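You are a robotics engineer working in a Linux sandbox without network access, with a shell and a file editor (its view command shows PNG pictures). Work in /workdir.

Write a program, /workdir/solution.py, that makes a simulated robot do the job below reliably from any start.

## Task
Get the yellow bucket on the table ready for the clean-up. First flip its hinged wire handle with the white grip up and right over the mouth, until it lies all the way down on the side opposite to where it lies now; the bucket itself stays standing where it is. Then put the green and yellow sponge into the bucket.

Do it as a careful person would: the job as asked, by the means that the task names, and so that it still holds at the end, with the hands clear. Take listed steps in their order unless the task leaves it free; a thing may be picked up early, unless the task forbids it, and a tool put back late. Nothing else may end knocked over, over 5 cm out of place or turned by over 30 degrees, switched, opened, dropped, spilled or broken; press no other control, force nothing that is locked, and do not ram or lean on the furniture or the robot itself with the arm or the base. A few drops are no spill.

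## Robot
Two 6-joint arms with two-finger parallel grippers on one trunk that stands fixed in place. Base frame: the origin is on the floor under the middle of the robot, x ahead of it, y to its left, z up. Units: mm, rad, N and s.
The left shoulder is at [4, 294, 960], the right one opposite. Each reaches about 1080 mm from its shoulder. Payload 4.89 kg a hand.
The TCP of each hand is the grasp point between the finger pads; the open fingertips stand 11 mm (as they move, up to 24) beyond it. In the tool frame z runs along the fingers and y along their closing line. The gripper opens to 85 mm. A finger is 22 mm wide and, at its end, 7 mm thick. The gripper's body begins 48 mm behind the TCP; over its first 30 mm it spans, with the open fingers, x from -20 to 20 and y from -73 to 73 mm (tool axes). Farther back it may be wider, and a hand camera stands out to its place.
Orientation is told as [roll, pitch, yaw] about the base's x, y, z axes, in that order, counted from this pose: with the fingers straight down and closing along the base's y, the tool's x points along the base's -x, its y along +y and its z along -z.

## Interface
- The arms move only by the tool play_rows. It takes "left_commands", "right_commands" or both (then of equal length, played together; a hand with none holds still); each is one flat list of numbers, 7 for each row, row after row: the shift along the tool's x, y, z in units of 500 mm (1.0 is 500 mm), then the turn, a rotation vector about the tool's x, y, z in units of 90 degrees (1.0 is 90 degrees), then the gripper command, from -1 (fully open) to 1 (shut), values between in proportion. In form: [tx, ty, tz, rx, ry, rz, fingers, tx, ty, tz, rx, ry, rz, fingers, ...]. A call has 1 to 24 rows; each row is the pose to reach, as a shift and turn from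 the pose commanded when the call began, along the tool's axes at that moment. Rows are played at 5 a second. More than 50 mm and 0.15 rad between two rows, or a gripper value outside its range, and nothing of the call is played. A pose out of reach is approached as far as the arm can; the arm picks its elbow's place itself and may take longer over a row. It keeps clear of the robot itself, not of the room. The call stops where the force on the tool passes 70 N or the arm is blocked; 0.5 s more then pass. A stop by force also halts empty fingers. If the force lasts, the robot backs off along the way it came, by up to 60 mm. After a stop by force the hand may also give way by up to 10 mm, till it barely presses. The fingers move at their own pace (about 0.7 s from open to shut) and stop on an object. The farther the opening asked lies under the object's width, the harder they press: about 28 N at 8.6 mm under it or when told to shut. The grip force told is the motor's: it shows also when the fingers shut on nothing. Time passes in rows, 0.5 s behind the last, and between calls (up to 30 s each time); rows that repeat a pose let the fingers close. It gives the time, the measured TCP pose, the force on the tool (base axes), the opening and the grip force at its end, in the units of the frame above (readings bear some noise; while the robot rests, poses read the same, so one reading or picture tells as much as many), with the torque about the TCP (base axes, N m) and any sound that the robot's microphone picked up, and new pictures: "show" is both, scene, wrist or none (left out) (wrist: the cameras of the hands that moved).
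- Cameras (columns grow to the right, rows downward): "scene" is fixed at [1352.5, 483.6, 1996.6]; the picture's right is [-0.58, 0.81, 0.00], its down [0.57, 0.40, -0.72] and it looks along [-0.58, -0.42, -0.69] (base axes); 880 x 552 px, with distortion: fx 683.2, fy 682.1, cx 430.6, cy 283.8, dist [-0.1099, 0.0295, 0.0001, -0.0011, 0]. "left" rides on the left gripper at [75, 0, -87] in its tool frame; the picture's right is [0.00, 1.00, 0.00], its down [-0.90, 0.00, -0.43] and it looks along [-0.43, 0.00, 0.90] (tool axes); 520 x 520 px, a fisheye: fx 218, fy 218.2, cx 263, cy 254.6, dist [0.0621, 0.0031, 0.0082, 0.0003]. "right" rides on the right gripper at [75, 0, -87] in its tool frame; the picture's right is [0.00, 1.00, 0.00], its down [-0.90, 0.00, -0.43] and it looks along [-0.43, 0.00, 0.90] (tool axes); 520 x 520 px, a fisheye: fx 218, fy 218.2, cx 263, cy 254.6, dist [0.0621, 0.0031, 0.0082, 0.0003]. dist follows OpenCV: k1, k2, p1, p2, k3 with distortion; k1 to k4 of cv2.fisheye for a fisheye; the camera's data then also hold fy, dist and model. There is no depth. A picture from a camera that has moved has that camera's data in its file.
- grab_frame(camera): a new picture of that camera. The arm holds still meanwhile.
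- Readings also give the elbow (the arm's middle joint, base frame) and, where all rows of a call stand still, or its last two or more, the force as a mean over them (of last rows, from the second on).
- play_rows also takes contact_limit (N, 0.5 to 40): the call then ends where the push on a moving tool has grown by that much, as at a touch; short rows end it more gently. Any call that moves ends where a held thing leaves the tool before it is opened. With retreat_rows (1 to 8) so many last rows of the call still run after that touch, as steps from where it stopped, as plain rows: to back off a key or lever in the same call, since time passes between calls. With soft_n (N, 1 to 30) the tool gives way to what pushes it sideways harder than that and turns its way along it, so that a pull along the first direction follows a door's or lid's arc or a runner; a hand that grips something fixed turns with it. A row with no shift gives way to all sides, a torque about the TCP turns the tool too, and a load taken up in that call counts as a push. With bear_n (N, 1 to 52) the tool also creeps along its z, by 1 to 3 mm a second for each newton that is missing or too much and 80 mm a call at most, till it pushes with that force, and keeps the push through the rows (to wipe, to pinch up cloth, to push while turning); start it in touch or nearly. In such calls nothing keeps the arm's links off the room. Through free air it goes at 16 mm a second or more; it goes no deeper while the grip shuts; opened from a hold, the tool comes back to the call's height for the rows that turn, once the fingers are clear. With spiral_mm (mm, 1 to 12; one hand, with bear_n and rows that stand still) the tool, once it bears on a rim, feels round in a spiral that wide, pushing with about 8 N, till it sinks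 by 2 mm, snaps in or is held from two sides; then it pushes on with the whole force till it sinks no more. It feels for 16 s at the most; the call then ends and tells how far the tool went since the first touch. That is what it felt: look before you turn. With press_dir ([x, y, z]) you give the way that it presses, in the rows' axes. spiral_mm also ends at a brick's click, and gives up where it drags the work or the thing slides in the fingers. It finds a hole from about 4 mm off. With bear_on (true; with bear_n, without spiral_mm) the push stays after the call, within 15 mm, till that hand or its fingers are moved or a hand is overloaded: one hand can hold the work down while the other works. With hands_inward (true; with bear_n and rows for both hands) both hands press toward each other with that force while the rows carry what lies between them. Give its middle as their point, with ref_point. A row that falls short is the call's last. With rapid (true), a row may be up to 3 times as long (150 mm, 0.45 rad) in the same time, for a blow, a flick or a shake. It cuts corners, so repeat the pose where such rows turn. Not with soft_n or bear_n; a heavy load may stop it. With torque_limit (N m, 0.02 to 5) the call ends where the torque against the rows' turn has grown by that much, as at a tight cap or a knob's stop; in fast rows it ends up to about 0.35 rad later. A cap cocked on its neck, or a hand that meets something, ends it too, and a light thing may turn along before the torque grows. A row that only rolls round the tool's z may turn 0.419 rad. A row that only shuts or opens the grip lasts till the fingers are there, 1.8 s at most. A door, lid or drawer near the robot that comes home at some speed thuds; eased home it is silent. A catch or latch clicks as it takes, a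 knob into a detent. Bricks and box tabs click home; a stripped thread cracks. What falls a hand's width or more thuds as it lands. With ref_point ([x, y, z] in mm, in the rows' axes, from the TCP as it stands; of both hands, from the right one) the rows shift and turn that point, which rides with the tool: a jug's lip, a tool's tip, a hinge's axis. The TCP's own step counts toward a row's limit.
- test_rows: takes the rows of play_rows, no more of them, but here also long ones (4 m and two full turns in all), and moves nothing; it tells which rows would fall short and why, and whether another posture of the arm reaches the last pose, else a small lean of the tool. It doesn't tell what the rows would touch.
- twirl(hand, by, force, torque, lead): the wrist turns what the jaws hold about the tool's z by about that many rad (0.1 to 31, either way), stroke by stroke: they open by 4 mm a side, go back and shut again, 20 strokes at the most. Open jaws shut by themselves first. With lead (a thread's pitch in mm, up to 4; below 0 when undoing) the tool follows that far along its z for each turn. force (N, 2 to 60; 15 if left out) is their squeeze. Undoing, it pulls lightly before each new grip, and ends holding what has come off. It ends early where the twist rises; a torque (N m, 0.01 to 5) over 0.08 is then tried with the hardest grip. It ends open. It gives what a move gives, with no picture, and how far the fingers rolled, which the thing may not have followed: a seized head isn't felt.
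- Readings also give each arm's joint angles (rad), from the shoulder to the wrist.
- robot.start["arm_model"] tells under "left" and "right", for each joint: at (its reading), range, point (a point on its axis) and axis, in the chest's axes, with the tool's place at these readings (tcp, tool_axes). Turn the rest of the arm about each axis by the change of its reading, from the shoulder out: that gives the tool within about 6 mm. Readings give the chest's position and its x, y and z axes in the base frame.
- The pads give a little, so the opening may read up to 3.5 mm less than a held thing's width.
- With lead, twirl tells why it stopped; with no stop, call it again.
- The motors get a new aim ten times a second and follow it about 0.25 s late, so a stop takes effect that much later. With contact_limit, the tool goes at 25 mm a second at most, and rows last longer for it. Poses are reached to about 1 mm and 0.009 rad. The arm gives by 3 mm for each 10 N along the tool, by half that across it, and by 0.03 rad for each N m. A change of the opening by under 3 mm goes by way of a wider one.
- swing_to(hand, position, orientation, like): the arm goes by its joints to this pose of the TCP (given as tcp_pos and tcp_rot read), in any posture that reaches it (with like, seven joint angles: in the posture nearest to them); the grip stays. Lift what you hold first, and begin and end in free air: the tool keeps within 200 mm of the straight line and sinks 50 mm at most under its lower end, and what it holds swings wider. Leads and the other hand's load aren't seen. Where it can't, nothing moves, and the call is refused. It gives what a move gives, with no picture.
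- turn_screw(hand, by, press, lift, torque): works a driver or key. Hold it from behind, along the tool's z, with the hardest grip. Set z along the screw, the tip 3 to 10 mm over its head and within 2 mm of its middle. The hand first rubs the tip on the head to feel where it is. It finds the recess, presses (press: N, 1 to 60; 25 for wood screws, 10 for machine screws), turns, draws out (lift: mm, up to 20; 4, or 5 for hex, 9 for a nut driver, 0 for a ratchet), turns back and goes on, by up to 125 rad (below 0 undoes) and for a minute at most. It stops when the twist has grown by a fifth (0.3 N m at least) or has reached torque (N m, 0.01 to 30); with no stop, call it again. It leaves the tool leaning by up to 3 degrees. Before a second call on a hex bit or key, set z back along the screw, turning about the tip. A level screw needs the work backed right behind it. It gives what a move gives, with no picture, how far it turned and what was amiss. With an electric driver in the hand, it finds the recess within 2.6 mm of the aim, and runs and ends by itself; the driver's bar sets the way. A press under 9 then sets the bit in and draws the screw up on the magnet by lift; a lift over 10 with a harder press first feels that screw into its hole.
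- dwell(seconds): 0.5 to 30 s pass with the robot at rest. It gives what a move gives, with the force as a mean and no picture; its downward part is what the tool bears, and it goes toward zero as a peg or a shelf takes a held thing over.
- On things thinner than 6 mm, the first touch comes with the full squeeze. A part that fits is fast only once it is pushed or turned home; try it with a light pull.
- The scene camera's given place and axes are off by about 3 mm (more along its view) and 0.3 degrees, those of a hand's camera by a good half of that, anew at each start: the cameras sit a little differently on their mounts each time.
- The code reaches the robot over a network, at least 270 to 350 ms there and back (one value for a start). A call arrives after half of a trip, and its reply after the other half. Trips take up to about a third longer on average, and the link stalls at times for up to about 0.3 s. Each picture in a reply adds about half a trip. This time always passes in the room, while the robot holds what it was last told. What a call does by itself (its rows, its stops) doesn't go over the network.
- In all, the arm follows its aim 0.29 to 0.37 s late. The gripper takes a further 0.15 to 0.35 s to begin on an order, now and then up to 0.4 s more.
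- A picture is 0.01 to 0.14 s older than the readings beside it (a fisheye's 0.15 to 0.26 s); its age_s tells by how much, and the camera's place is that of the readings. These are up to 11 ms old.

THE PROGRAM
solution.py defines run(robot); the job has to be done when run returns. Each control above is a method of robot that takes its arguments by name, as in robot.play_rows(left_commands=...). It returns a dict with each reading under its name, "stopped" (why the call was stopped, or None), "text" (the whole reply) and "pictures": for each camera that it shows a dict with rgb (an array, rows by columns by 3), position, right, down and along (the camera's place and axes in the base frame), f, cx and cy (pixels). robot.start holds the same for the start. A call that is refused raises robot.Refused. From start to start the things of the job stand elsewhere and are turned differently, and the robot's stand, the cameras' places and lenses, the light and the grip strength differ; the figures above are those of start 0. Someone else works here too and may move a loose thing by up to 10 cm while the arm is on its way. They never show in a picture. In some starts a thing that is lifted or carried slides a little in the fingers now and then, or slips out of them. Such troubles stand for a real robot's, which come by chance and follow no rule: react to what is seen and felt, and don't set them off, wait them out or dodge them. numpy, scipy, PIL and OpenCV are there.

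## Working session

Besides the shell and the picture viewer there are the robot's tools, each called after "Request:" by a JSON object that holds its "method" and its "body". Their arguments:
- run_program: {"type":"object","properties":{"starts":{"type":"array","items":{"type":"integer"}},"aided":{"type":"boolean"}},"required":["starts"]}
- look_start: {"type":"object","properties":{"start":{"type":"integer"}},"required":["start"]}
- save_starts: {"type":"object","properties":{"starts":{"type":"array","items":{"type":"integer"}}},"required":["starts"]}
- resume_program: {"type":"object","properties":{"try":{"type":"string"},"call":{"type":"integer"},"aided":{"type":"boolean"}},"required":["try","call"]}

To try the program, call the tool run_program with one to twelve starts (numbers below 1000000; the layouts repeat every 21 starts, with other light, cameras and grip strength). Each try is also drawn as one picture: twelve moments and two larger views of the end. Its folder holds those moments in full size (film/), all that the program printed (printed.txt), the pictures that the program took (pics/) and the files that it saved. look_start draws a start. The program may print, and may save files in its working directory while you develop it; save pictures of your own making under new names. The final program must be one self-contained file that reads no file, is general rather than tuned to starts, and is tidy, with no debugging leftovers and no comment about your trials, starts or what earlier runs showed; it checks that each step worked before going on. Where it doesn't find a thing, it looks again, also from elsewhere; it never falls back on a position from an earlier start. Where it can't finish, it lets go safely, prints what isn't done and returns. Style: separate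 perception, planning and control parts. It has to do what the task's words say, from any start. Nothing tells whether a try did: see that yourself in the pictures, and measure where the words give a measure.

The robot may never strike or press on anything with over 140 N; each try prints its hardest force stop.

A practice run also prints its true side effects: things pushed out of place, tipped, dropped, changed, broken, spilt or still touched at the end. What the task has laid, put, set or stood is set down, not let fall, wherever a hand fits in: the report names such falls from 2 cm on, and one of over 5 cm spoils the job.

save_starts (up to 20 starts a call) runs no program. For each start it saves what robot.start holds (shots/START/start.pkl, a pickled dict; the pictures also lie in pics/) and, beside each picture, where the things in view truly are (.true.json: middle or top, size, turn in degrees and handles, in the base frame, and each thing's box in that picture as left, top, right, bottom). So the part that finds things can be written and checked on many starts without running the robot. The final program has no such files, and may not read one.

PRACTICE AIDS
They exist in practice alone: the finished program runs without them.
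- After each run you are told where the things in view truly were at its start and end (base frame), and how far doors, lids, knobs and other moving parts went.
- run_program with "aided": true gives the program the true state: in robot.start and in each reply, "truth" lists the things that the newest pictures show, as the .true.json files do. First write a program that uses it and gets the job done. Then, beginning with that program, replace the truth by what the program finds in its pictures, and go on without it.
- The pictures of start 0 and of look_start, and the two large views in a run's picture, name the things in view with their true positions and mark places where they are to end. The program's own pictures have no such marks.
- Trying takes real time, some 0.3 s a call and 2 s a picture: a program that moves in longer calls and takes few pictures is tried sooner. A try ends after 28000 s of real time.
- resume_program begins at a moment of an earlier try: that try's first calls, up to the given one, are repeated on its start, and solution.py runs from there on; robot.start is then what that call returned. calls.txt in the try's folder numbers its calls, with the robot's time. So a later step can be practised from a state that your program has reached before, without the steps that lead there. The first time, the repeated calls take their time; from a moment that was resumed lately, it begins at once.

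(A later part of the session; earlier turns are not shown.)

View /tmp/m0.png

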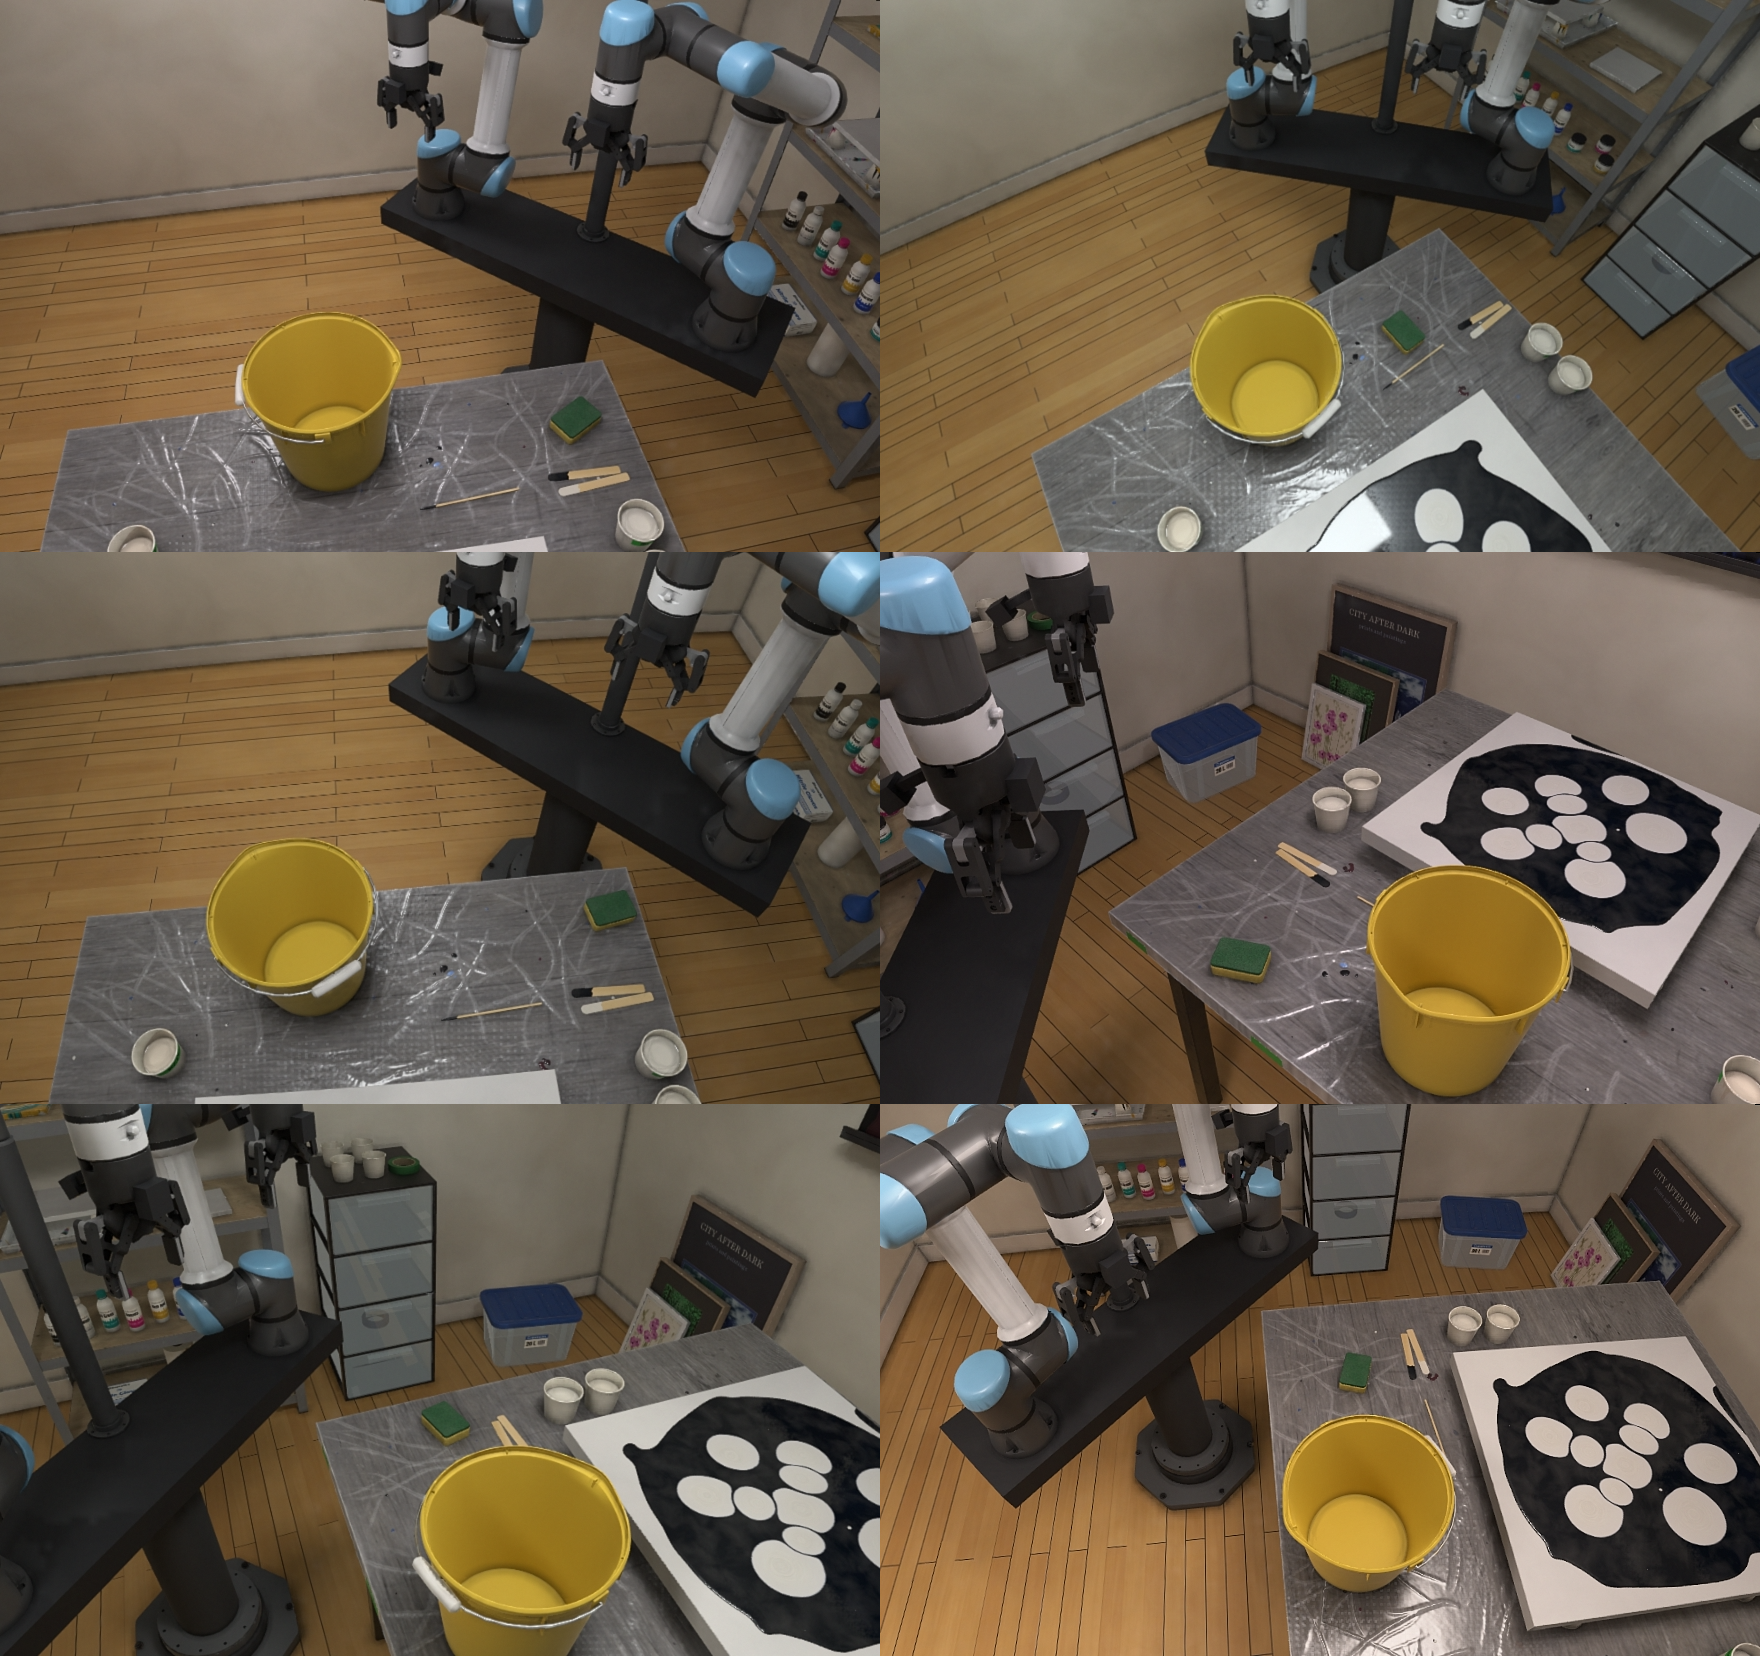

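View /tmp/m6.png

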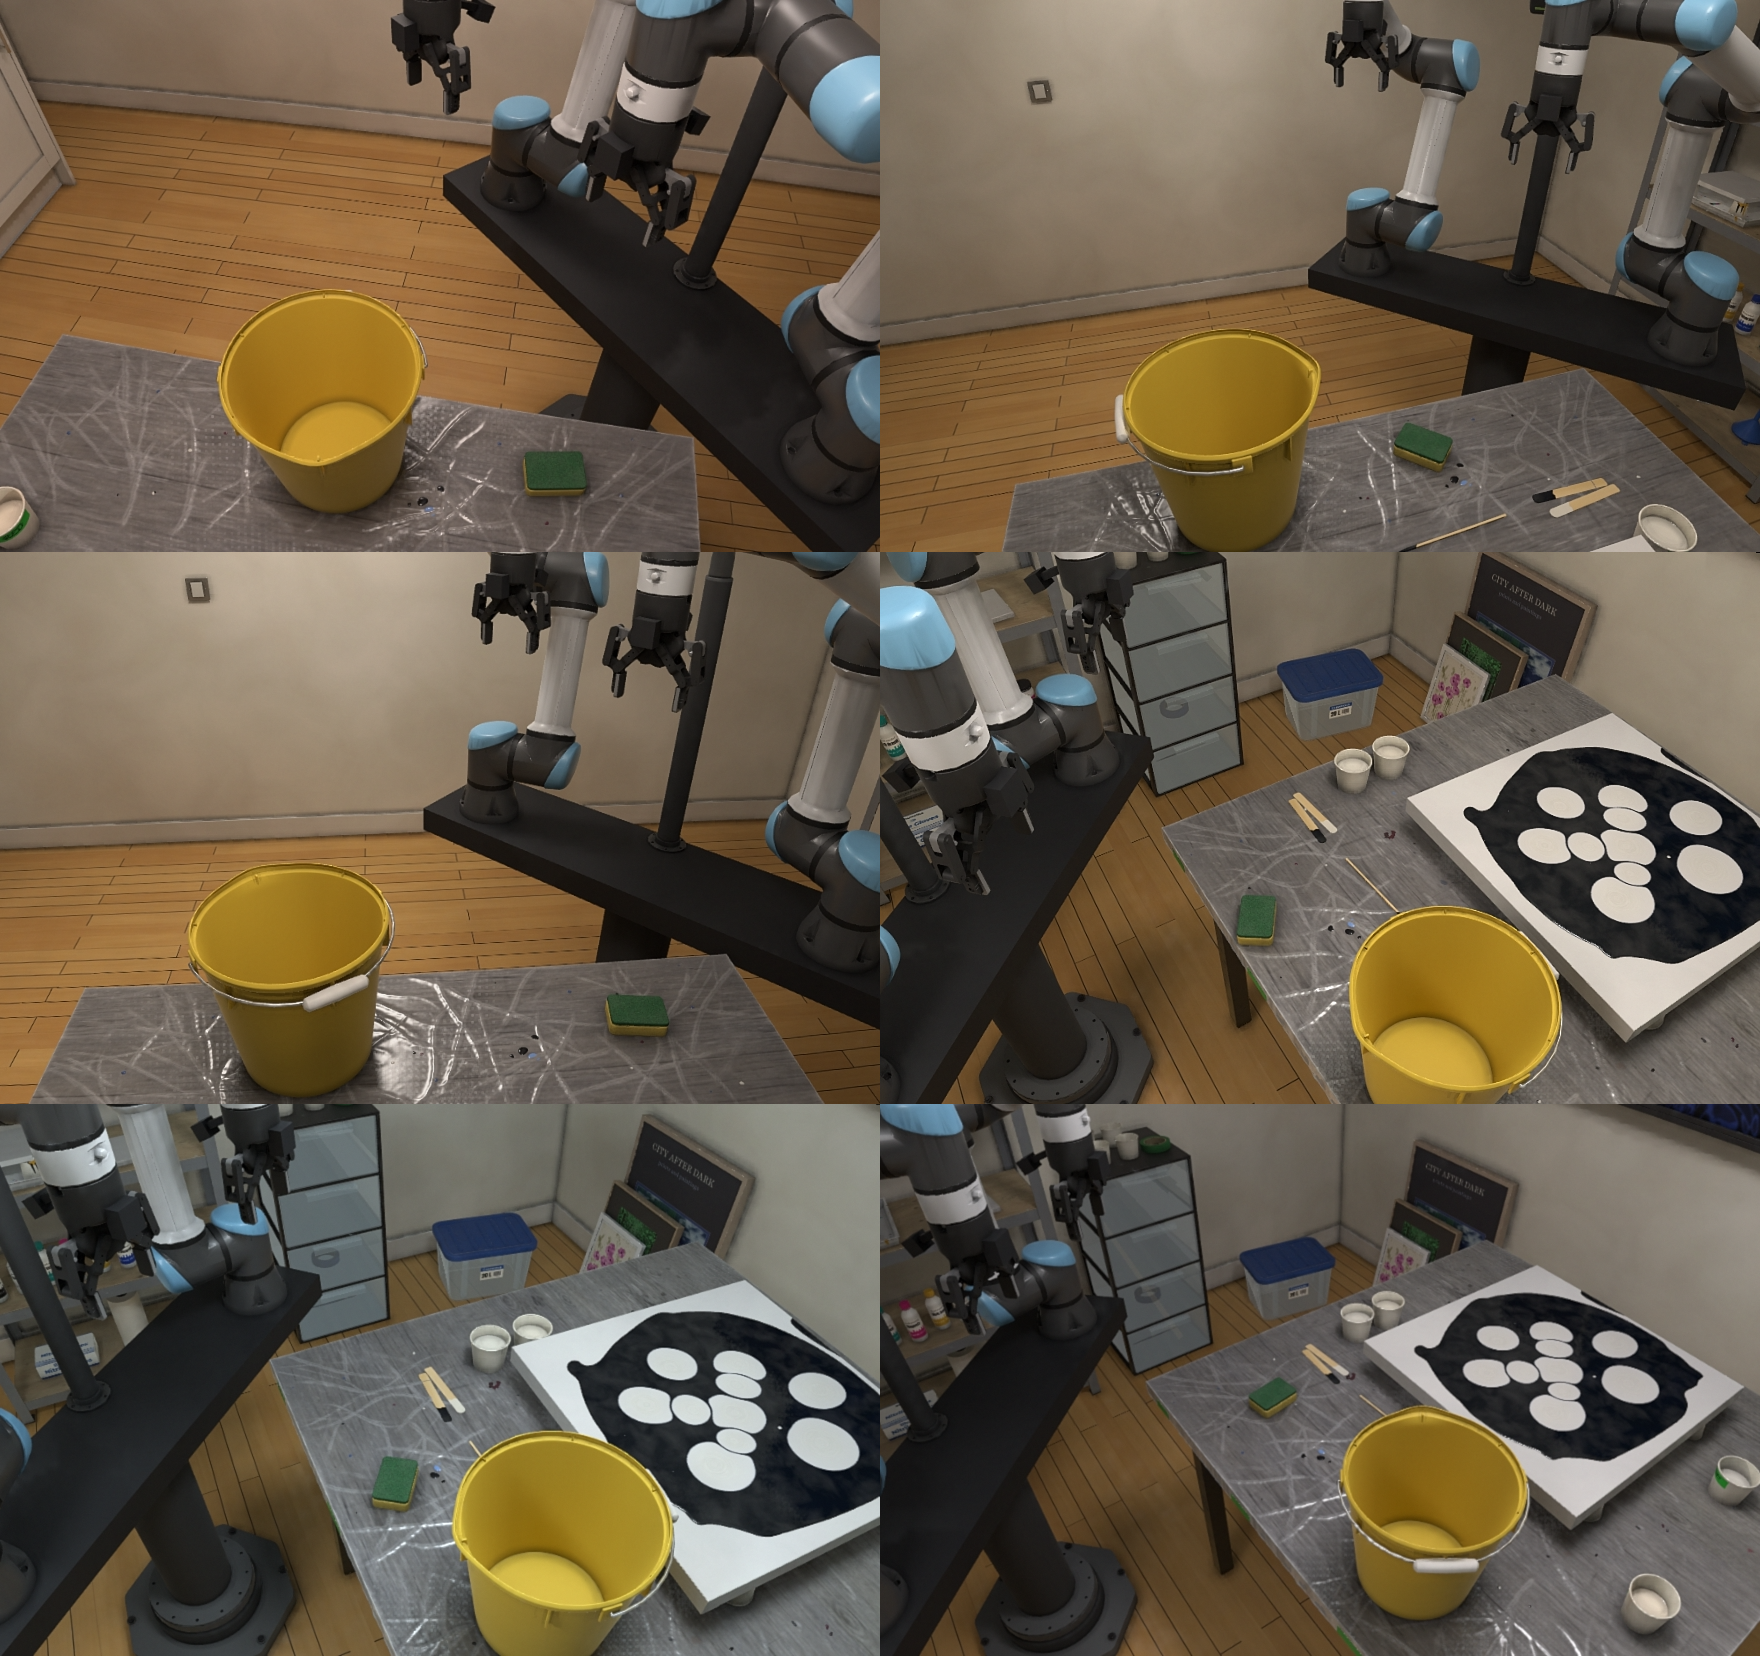

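View /tmp/m12.png

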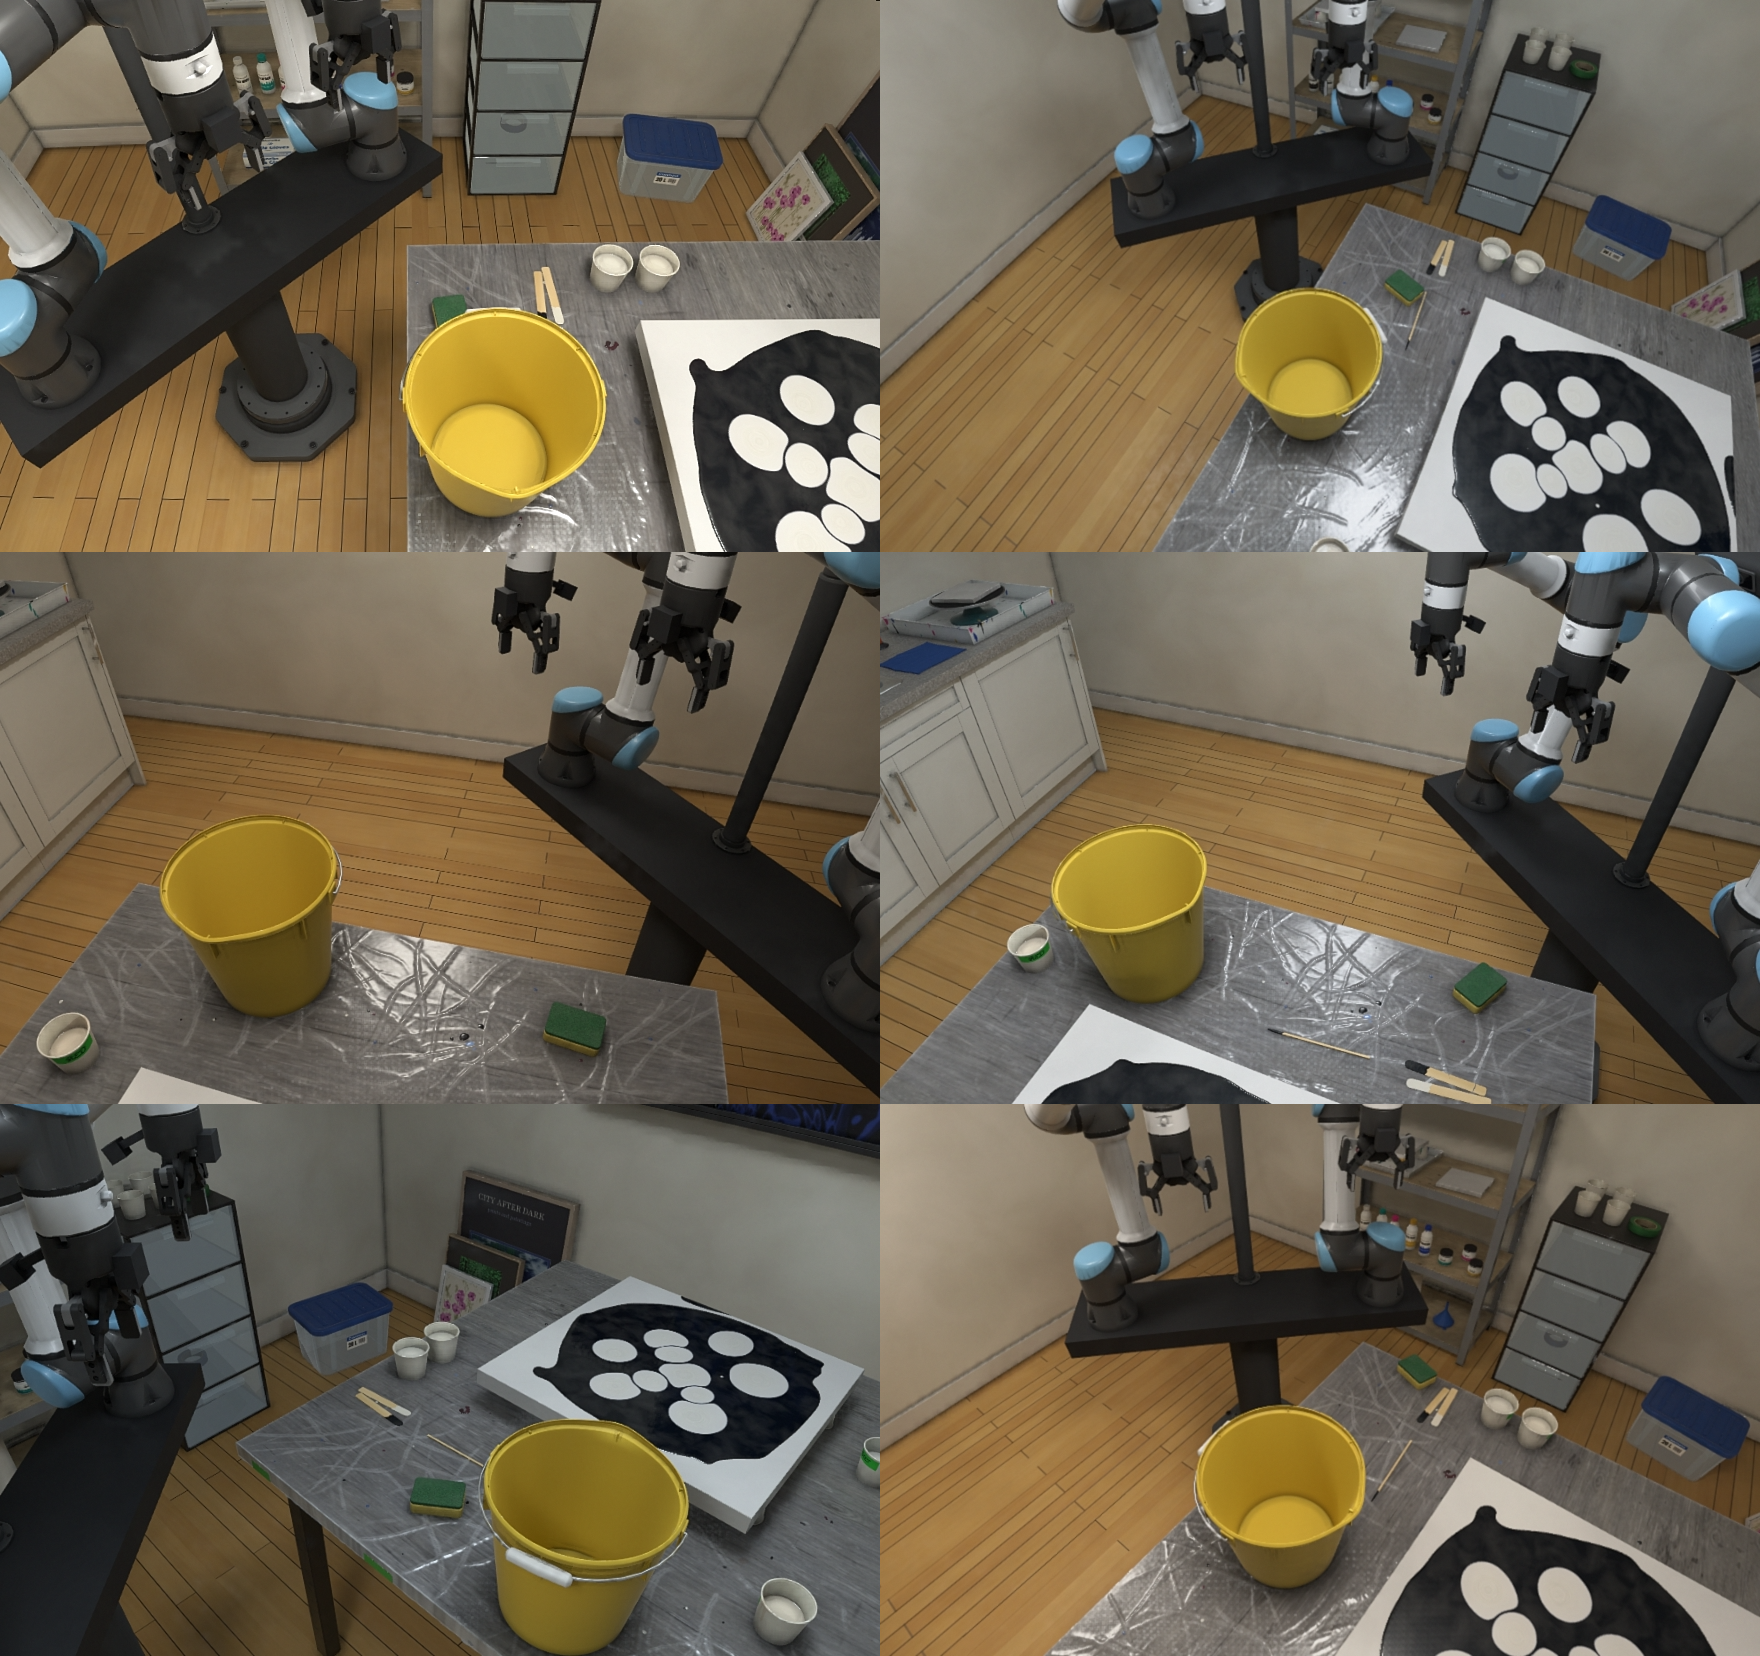

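View /tmp/m18.png

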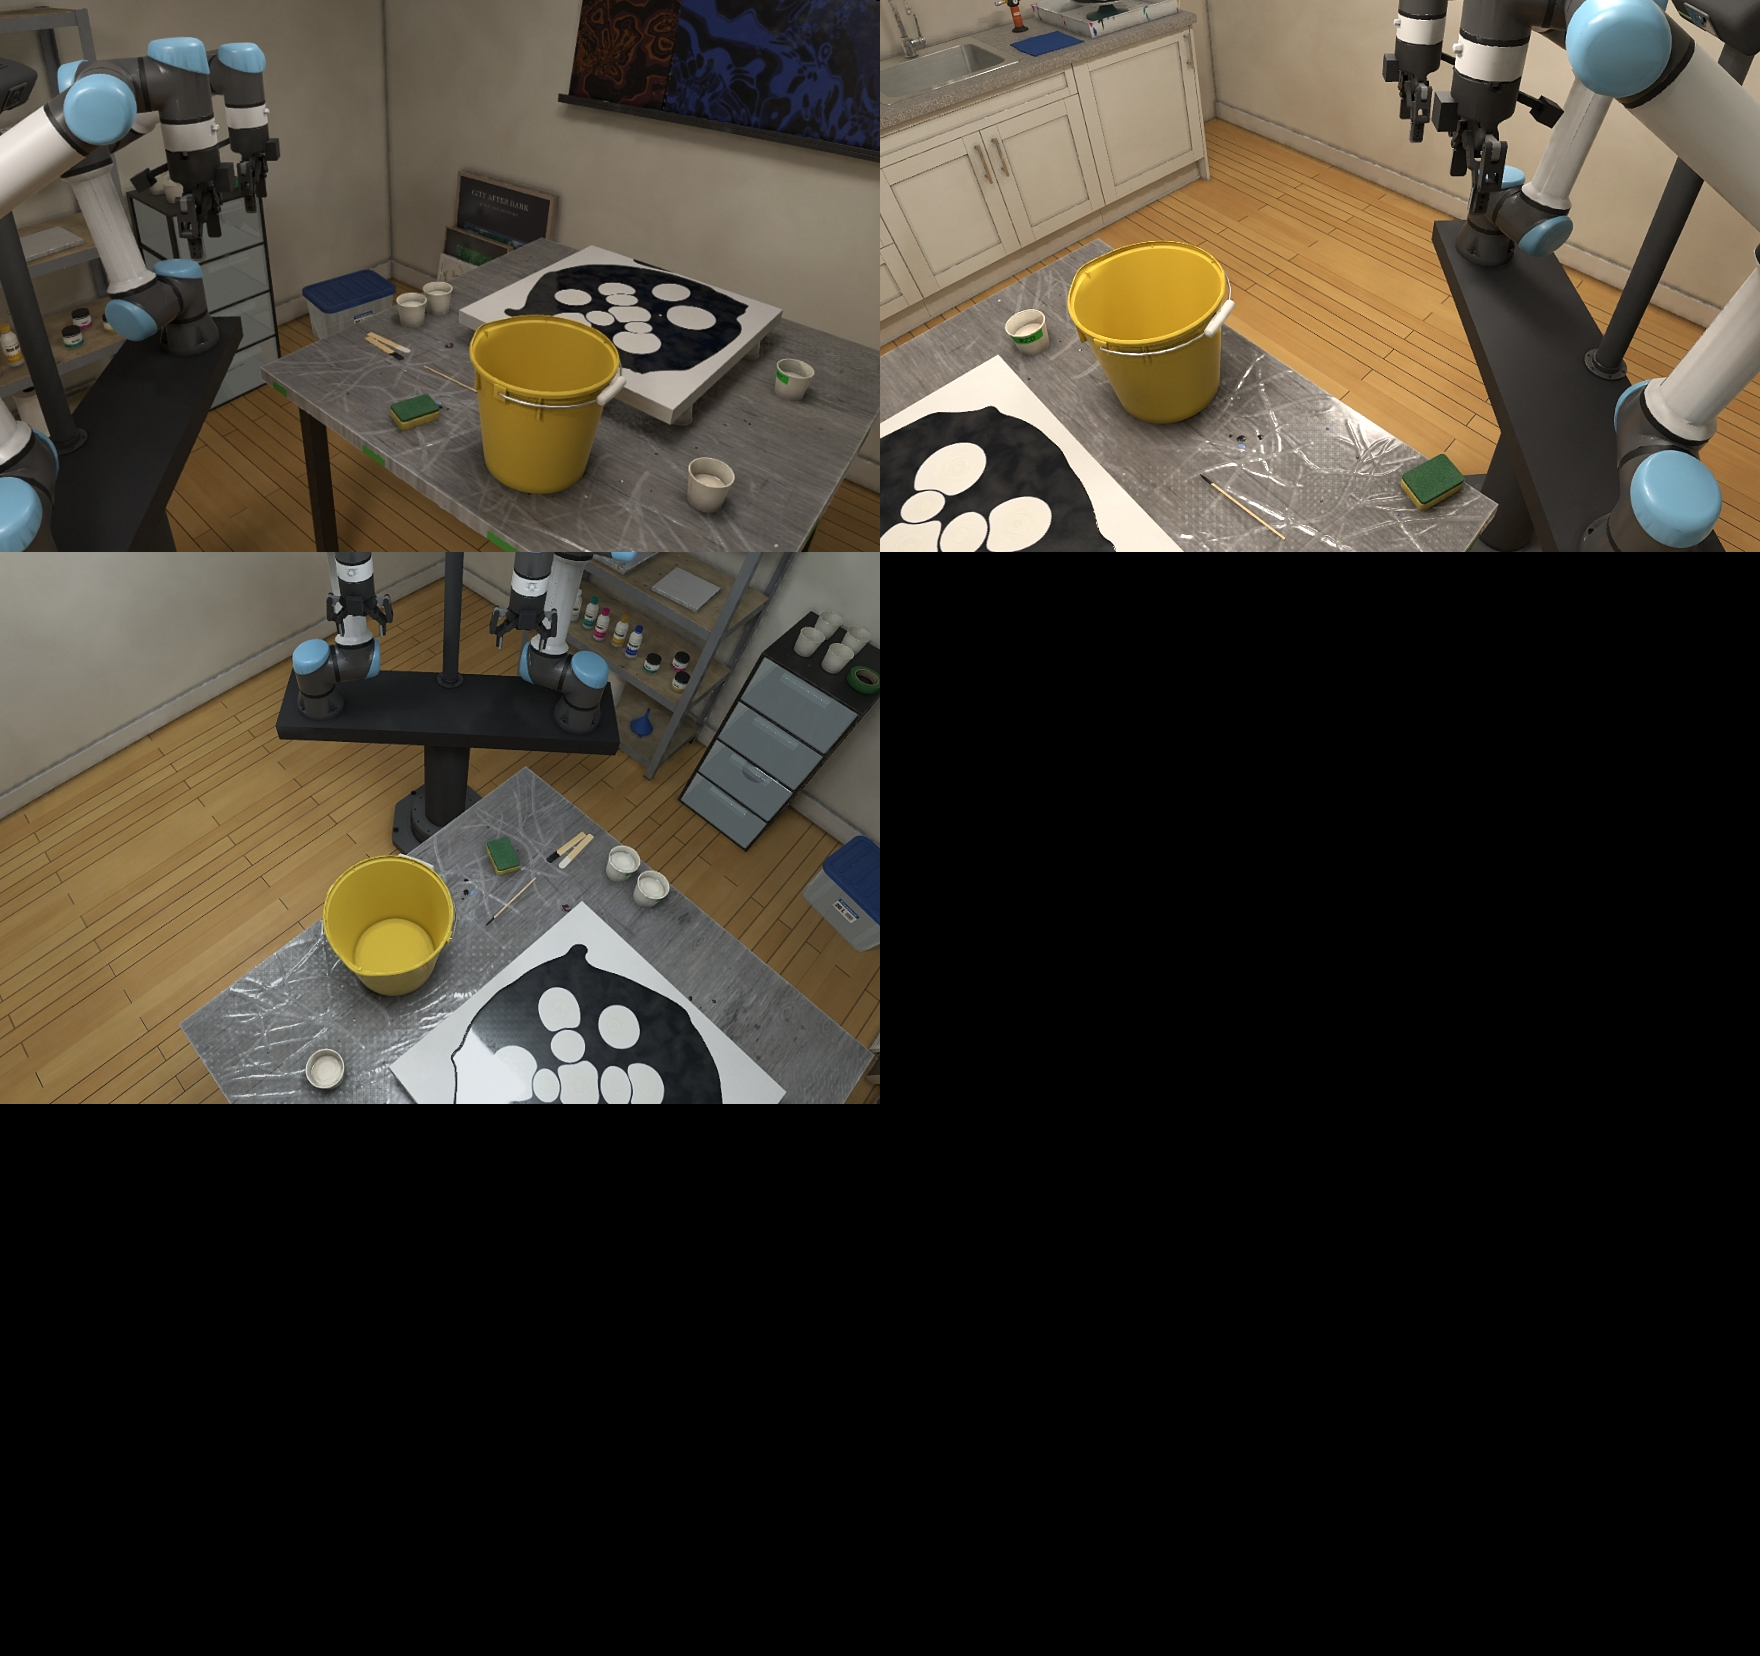

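```bash
cd /workdir; cat > /tmp/a.py <<'E'
import json,pickle,numpy as np
from PIL import Image
W=Image.new('RGB',(1800,1200))
for i,s in enumerate([4,7,8,16,12,19]):
    t=json.load(open(f'shots/{s}/pics/000_scene.true.json'))['things']
    d={x['name']:x for x in t}
    b=d['bucket']['box']
    cx,cy=(b[0]+b[2])/2,(b[1]+b[3])/2
    r=max(b[2]-b[0],b[3]-b[1])/2+15
    im=Image.open(f'shots/{s}/pics/000_scene.png').crop((cx-r,cy-r,cx+r,cy+r)).resize((600,600),Image.LANCZOS)
    W.paste(im,(600*(i%3),600*(i//3)))
W.save('/tmp/z.png')
E
python3 /tmp/a.py
```

```text
(no output)
```

View /tmp/z.png

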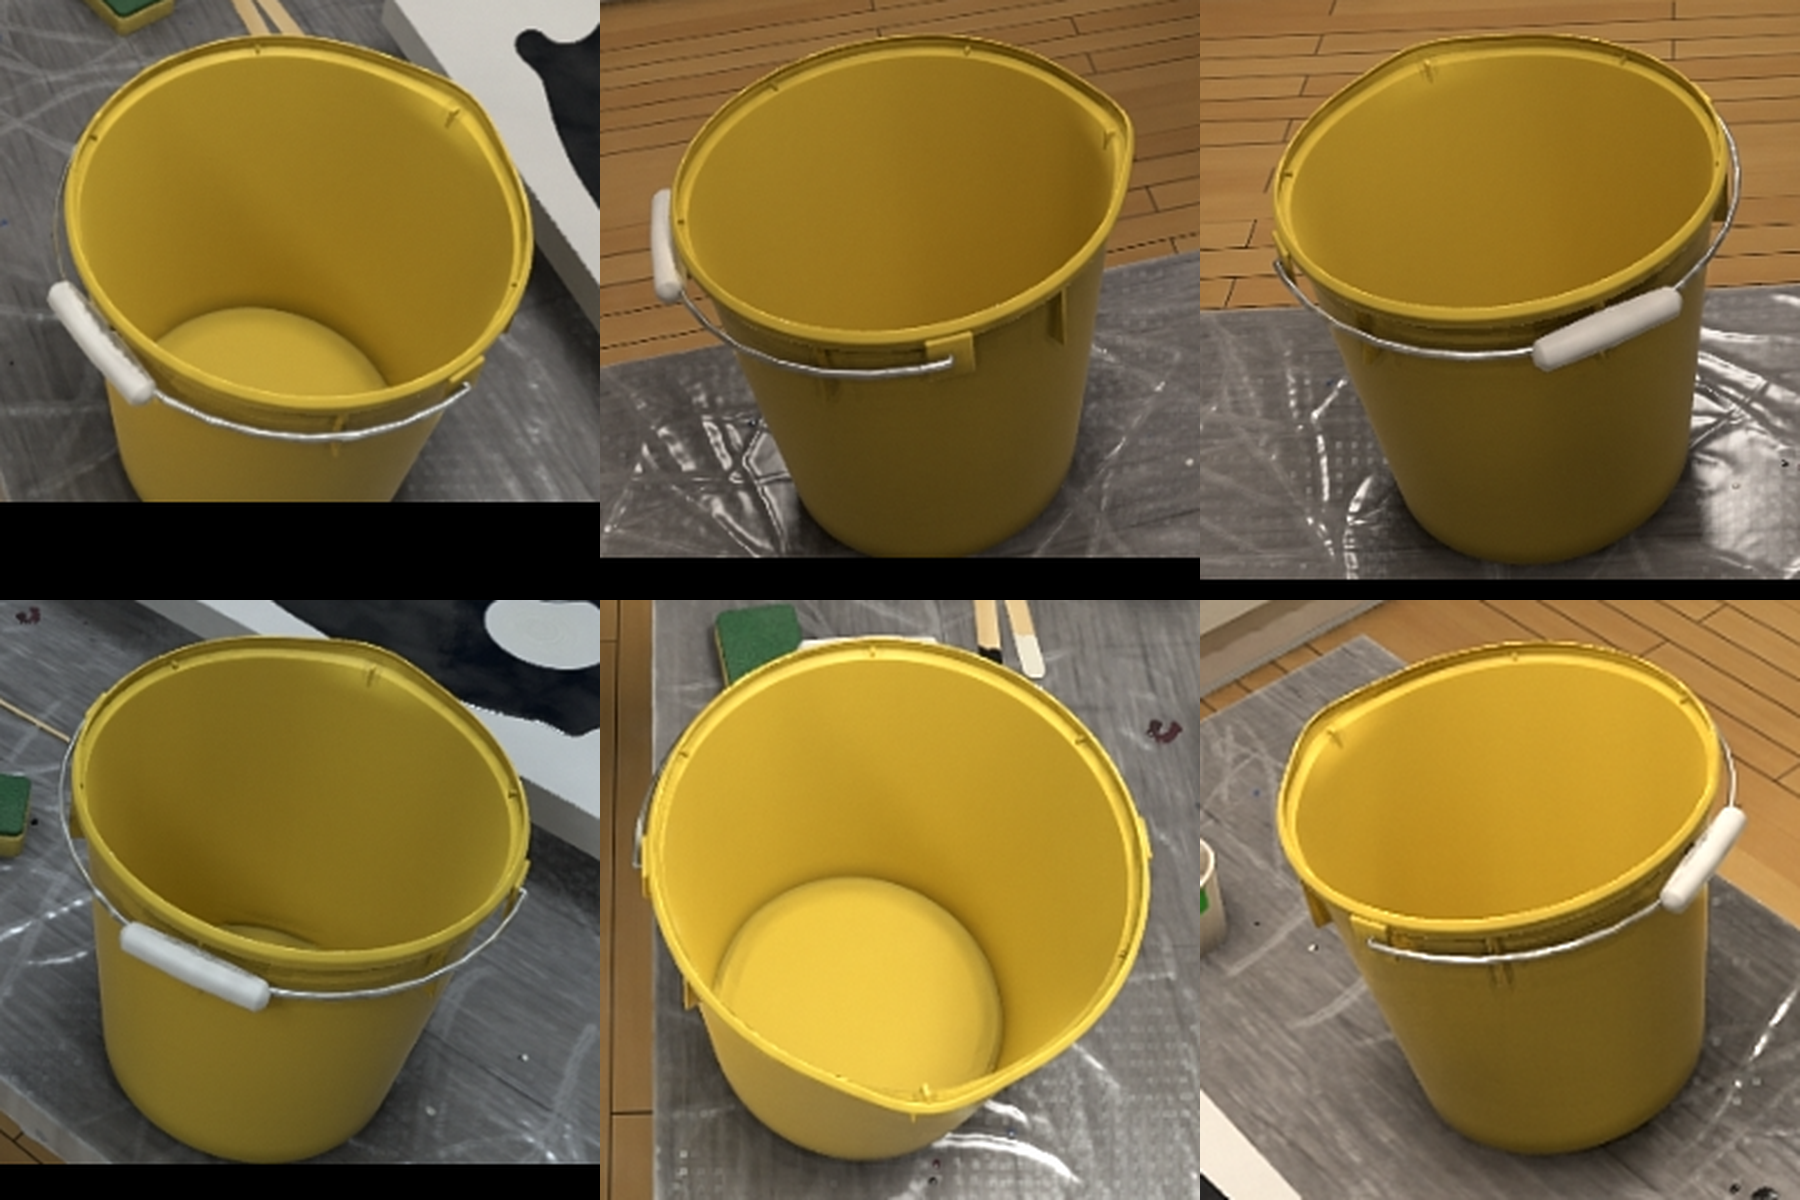

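```bash
mkdir -p /workdir/dev && cd /workdir/dev && cat > base.py <<'E'
import numpy as np, cv2, time, pickle
from scipy.spatial.transform import Rotation, Slerp

UP = np.array([0.0, 0.0, 1.0])
DOWN_POSE = np.diag([-1.0, 1.0, -1.0])

def unit(v):
    v = np.asarray(v, float)
    return v / np.linalg.norm(v, axis=-1, keepdims=True)

def dot(a, b):
    return np.sum(a * b, axis=-1)

def wrap(a):
    return (a + np.pi) % (2 * np.pi) - np.pi

def frame(z, x):
    z = unit(z); x = unit(x - dot(x, z)[..., None] * z)
    return np.stack([x, np.cross(z, x), z], -1)

class Camera:
    def __init__(self, pic):
        self.rgb = pic.get('rgb')
        self.pos = np.array(pic['position'], float)
        self.axes = np.array([pic['right'], pic['down'], pic['along']], float)
        self.f = np.array([pic['f'], pic.get('fy', pic['f'])])
        self.c = np.array([pic['cx'], pic['cy']])
        self.k = np.array(pic.get('dist', np.zeros(5)), float)
        self.fish = pic.get('model') == 'fisheye'
    def project(self, P):
        p = (np.asarray(P, float) - self.pos) @ self.axes.T
        k = self.k
        if self.fish:
            r = np.hypot(p[..., 0], p[..., 1]) + 1e-9
            t = np.arctan2(r, p[..., 2]); t2 = t * t
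            d = t * (1 + t2 * (k[0] + t2 * (k[1] + t2 * (k[2] + t2 * k[3]))))
            xy = p[..., :2] * (d / r)[..., None]
        else:
            x, y = p[..., 0] / p[..., 2], p[..., 1] / p[..., 2]
            r2 = x * x + y * y
            s = 1 + r2 * (k[0] + r2 * (k[1] + r2 * k[4]))
            xy = np.stack([x * s + 2 * k[2] * x * y + k[3] * (r2 + 2 * x * x), y * s + k[2] * (r2 + 2 * y * y) + 2 * k[3] * x * y], -1)
        return xy * self.f + self.c
    def rays(self, uv):
        uv = np.asarray(uv, float).reshape(-1, 1, 2)
        K = np.array([[self.f[0], 0, self.c[0]], [0, self.f[1], self.c[1]], [0, 0, 1]])
        xy = (cv2.fisheye.undistortPoints(uv, K, self.k[:4]) if self.fish else cv2.undistortPoints(uv, K, self.k)).reshape(-1, 2)
        return unit(np.c_[xy, np.ones(len(xy))] @ self.axes)

class Arm:
    def __init__(self, side):
        self.s = 1.0 if side == 'right' else -1.0
        self.M = np.array([1, self.s, 1.0])
        self.B = np.array([60.0, -420.0, 960.0])
        self.lo = np.array([-2.967, -1.658, 0.035, -1.152, -2.967, -3.054])
        self.hi = np.array([2.967, 1.955, 2.862, 4.765, 2.967, 3.054])
    def ik(self, P, R, branch=1.0):
        z = R[..., 2] * self.M; x = R[..., 0] * self.M
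        d = P * self.M - 242.0 * z - self.B
        rho = np.hypot(d[..., 0], d[..., 1])
        q1 = np.arctan2(d[..., 1], d[..., 0]) - np.arcsin(np.clip(134.0 / rho, -1, 1))
        u = np.stack([np.cos(q1), np.sin(q1), 0 * q1], -1); v = np.cross(UP, u)
        q6 = branch * np.arccos(np.clip(dot(z, v), -1, 1))
        n = -(z - v * np.cos(q6)[..., None]) / (np.sin(q6)[..., None] + 1e-9)
        e = np.cross(v, n)
        p = np.arctan2(dot(n, u), n[..., 2])
        a, b = dot(d, u) - 100 * np.cos(p), d[..., 2] + 100 * np.sin(p)
        c4 = (a * a + b * b - 425.0**2 - 392.0**2) / (2 * 425 * 392)
        q4 = np.arccos(np.clip(c4, -1, 1))
        q2 = np.arctan2(a, b) - np.arctan2(392 * np.sin(q4), 425 + 392 * np.cos(q4))
        q5 = wrap(q2 + q4 - p - 1.8) + 1.8
        q7 = np.arctan2(dot(x, np.cross(e, z)), -dot(x, e))
        return np.stack([q1, q2, q4, q5, q6, q7], -1), 817 - np.hypot(a, b)

class Hand:
    def __init__(self, robot, side):
        self.robot, self.side = robot, side
        self.grip = -1.0
        self.take(robot.start, True)
    def take(self, r, sync):
        self.r = r
        self.mP = np.array(r[self.side + '_tcp_pos'], float)
        self.mR = Rotation.from_euler('xyz', r[self.side + '_tcp_rot']).as_matrix() @ DOWN_POSE
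        if sync: self.P, self.R = self.mP.copy(), self.mR.copy()
    def play(self, poses, **kw):
        for i in range(0, len(poses), 24):
            part = poses[i:i + 24]; rows = []
            for P, R, g in part:
                rows += list(self.R.T @ (P - self.P) / 500) + list(Rotation.from_matrix(self.R.T @ R).as_rotvec() / (np.pi / 2)) + [g]
            r = self.robot.play_rows(**{self.side + '_commands': [float(x) for x in rows]}, **kw)
            self.P, self.R, self.grip = part[-1]
            self.take(r, r['stopped'] is not None)
            if r['stopped']: print('STOP', r['stopped']); break
        return r
    def line(self, P, R=None, g=None, step=40, turn=0.13, start=None):
        P0, R0 = start if start else (self.P, self.R)
        R = R0 if R is None else R; g = self.grip if g is None else g
        rv = Rotation.from_matrix(R0.T @ R).as_rotvec()
        n = int(max(1, np.ceil(np.linalg.norm(P - P0) / step), np.ceil(np.linalg.norm(rv) / turn)))
        return [(P0 + (P - P0) * t, R0 @ Rotation.from_rotvec(rv * t).as_matrix(), g) for t in np.arange(1, n + 1) / n]
    def move(self, P, R=None, g=None, step=40, turn=0.13, **kw):
        return self.play(self.line(np.array(P, float), R, g, step, turn), **kw)
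    def report(self, tag=''):
        r = self.r; s = self.side
        print(tag, 't', r['clock'], 'P', self.mP.round(1), 'dP', (self.mP - self.P).round(1), 'dR', Rotation.from_matrix(self.R.T @ self.mR).as_rotvec().round(3), 'F', r[s + '_force'], 'gap', r[s + '_finger_gap'], 'q', r[s + '_joint angles'])

def truth(r):
    t = r.get('truth')
    if isinstance(t, dict): t = t.get('things', t)
    return {x['name']: x for x in t} if t else {}
E
cat > exp1.py <<'E'
def run(robot):
    T = truth(robot.start); print(robot.start['truth'])
    h = Hand(robot, 'right'); A = Arm('right')
    piv = np.array(T['bucket handle']['pivot']); g = np.array(T['bucket handle']['handles'][0])
    out = unit((g - piv) * [1, 1, 0])
    def look(cam, target, xdir):
        al = unit(target - cam)
        up = unit(xdir - dot(xdir, al) * al)
        z = 0.903 * al + 0.4296 * up; x = -0.4296 * al + 0.903 * up
        R = frame(z, x); P = cam - R @ np.array([75, 0, -87.0])
        q, sl = A.ik(P, R); print('ik', q.round(3), sl)
        if sl < 5: return
        h.move(P, R); h.report()
        r = robot.grab_frame(camera='right')
        return r
    back = np.array([-1.0, 0, 0])
    r = look(piv + [0, 0, 330], piv + [110, 0, 0], back)
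    print(r['text']); print(r.keys())
    look(piv + [0, 0, 240], piv + [90, 0, 0], back)
    look(piv + out * 146 + [0, 0, 190], piv + out * 146 + [60, 0, 0], back)
    look(piv - out * 146 + [0, 0, 190], piv - out * 146 + [60, 0, 0], back)
    look(piv + [-140, 0, 220], piv + [0, 0, 0], back)
    look(piv + [-300, -200, 200], piv + [0, 0, 0], back)
    look(piv + [-280, -230, 10], piv + [0, 0, 0], UP)
    r = robot.grab_frame(camera='scene')
    print(r['text'])
    r = h.move(h.P, g=0.0); print(r['text'])
E
cat base.py exp1.py > ../solution.py
```

```text
(no output)
```

Request:
{"method": "run_program", "body": {"starts": [6], "aided": true}}

```text
start 6: the program crashed; ended at 0 s after 0 calls; force stops 0; side effects: none; picture: runs/003_start6/film.png
truly, at the start (base frame, mm): bucket handle middle [645.0, -183.0, 1018.0], turned to 93.0 degrees (shut 93.0, open -93.0); sponge middle [445.0, 166.0, 796.0]; bucket middle [711.0, -68.0, 912.0], turned -30.0 degrees
truly, at the end (base frame, mm): bucket handle middle [645.0, -183.0, 1018.0], turned to 93.0 degrees (shut 93.0, open -93.0); sponge middle [445.0, 166.0, 796.0]; bucket middle [711.0, -68.0, 912.0], turned -30.0 degrees
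truly, parts that move: bucket handle turns from 93 (shut) to -93 (open) degrees: 93 at the start, 93 to 93 on the way, 93 at the end
[{'name': 'bucket handle', 'centre': [645.0, -183.0, 1018.0], 'handles': [[639.0, -194.0, 1017.0]], 'moves': 'turns', 'axis': [0.87, -0.5, 0.0], 'pivot': [711.0, -68.0, 1025.0], 'now': 93.0, 'shut_open': [93.0, -93.0]}, {'name': 'sponge', 'centre': [445.0, 166.0, 796.0], 'corners': [[499.0, 165.0, 797.0], [425.0, 216.0, 783.0], [392.0, 166.0, 797.0], [466.0, 116.0, 809.0]], 'top_z': 812.0}, {'name': 'bucket', 'centre': [711.0, -68.0, 912.0], 'size': [280.0, 276.0, 265.0], 'yaw': -30.0, 'tilt': 0, 'foot_top_z': [780.0, 1045.0]}]
ik [0.278 0.913 0.    0.795 1.537 0.276] -84.43420067083764
Traceback (most recent call last):
  File "solution.py", line 128, in run
    print(r['text']); print(r.keys())
          ~^^^^^^^^
TypeError: 'NoneType' object is not subscriptable
```

```bash
cd /workdir/dev && python3 - <<'E'
s=open('exp1.py').read()
a=s.index("    r = look(piv + [0, 0, 330]"); b=s.index("    r = robot.grab_frame(camera='scene')")
s=s[:a]+'''    look(piv + [-60, 0, 300], piv + [130, 0, 0], back)
    look(piv + [0, 0, 230], piv + [170, 0, 0], back)
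    look(piv + out * 146 + [0, 0, 190], piv + out * 146 + [90, 0, 0], back)
    look(piv - out * 146 + [-30, 0, 190], piv - out * 146 + [130, 0, 0], back)
    look(piv + [-140, 0, 220], piv + [0, 0, 0], back)
    look(piv + [-300, -200, 200], piv + [0, 0, 0], back)
    look(piv + [-280, -230, 30], piv + [0, 0, -60], back)
'''+s[b:]
open('exp1.py','w').write(s)
E
cat base.py exp1.py > ../solution.py
```

```text
(no output)
```

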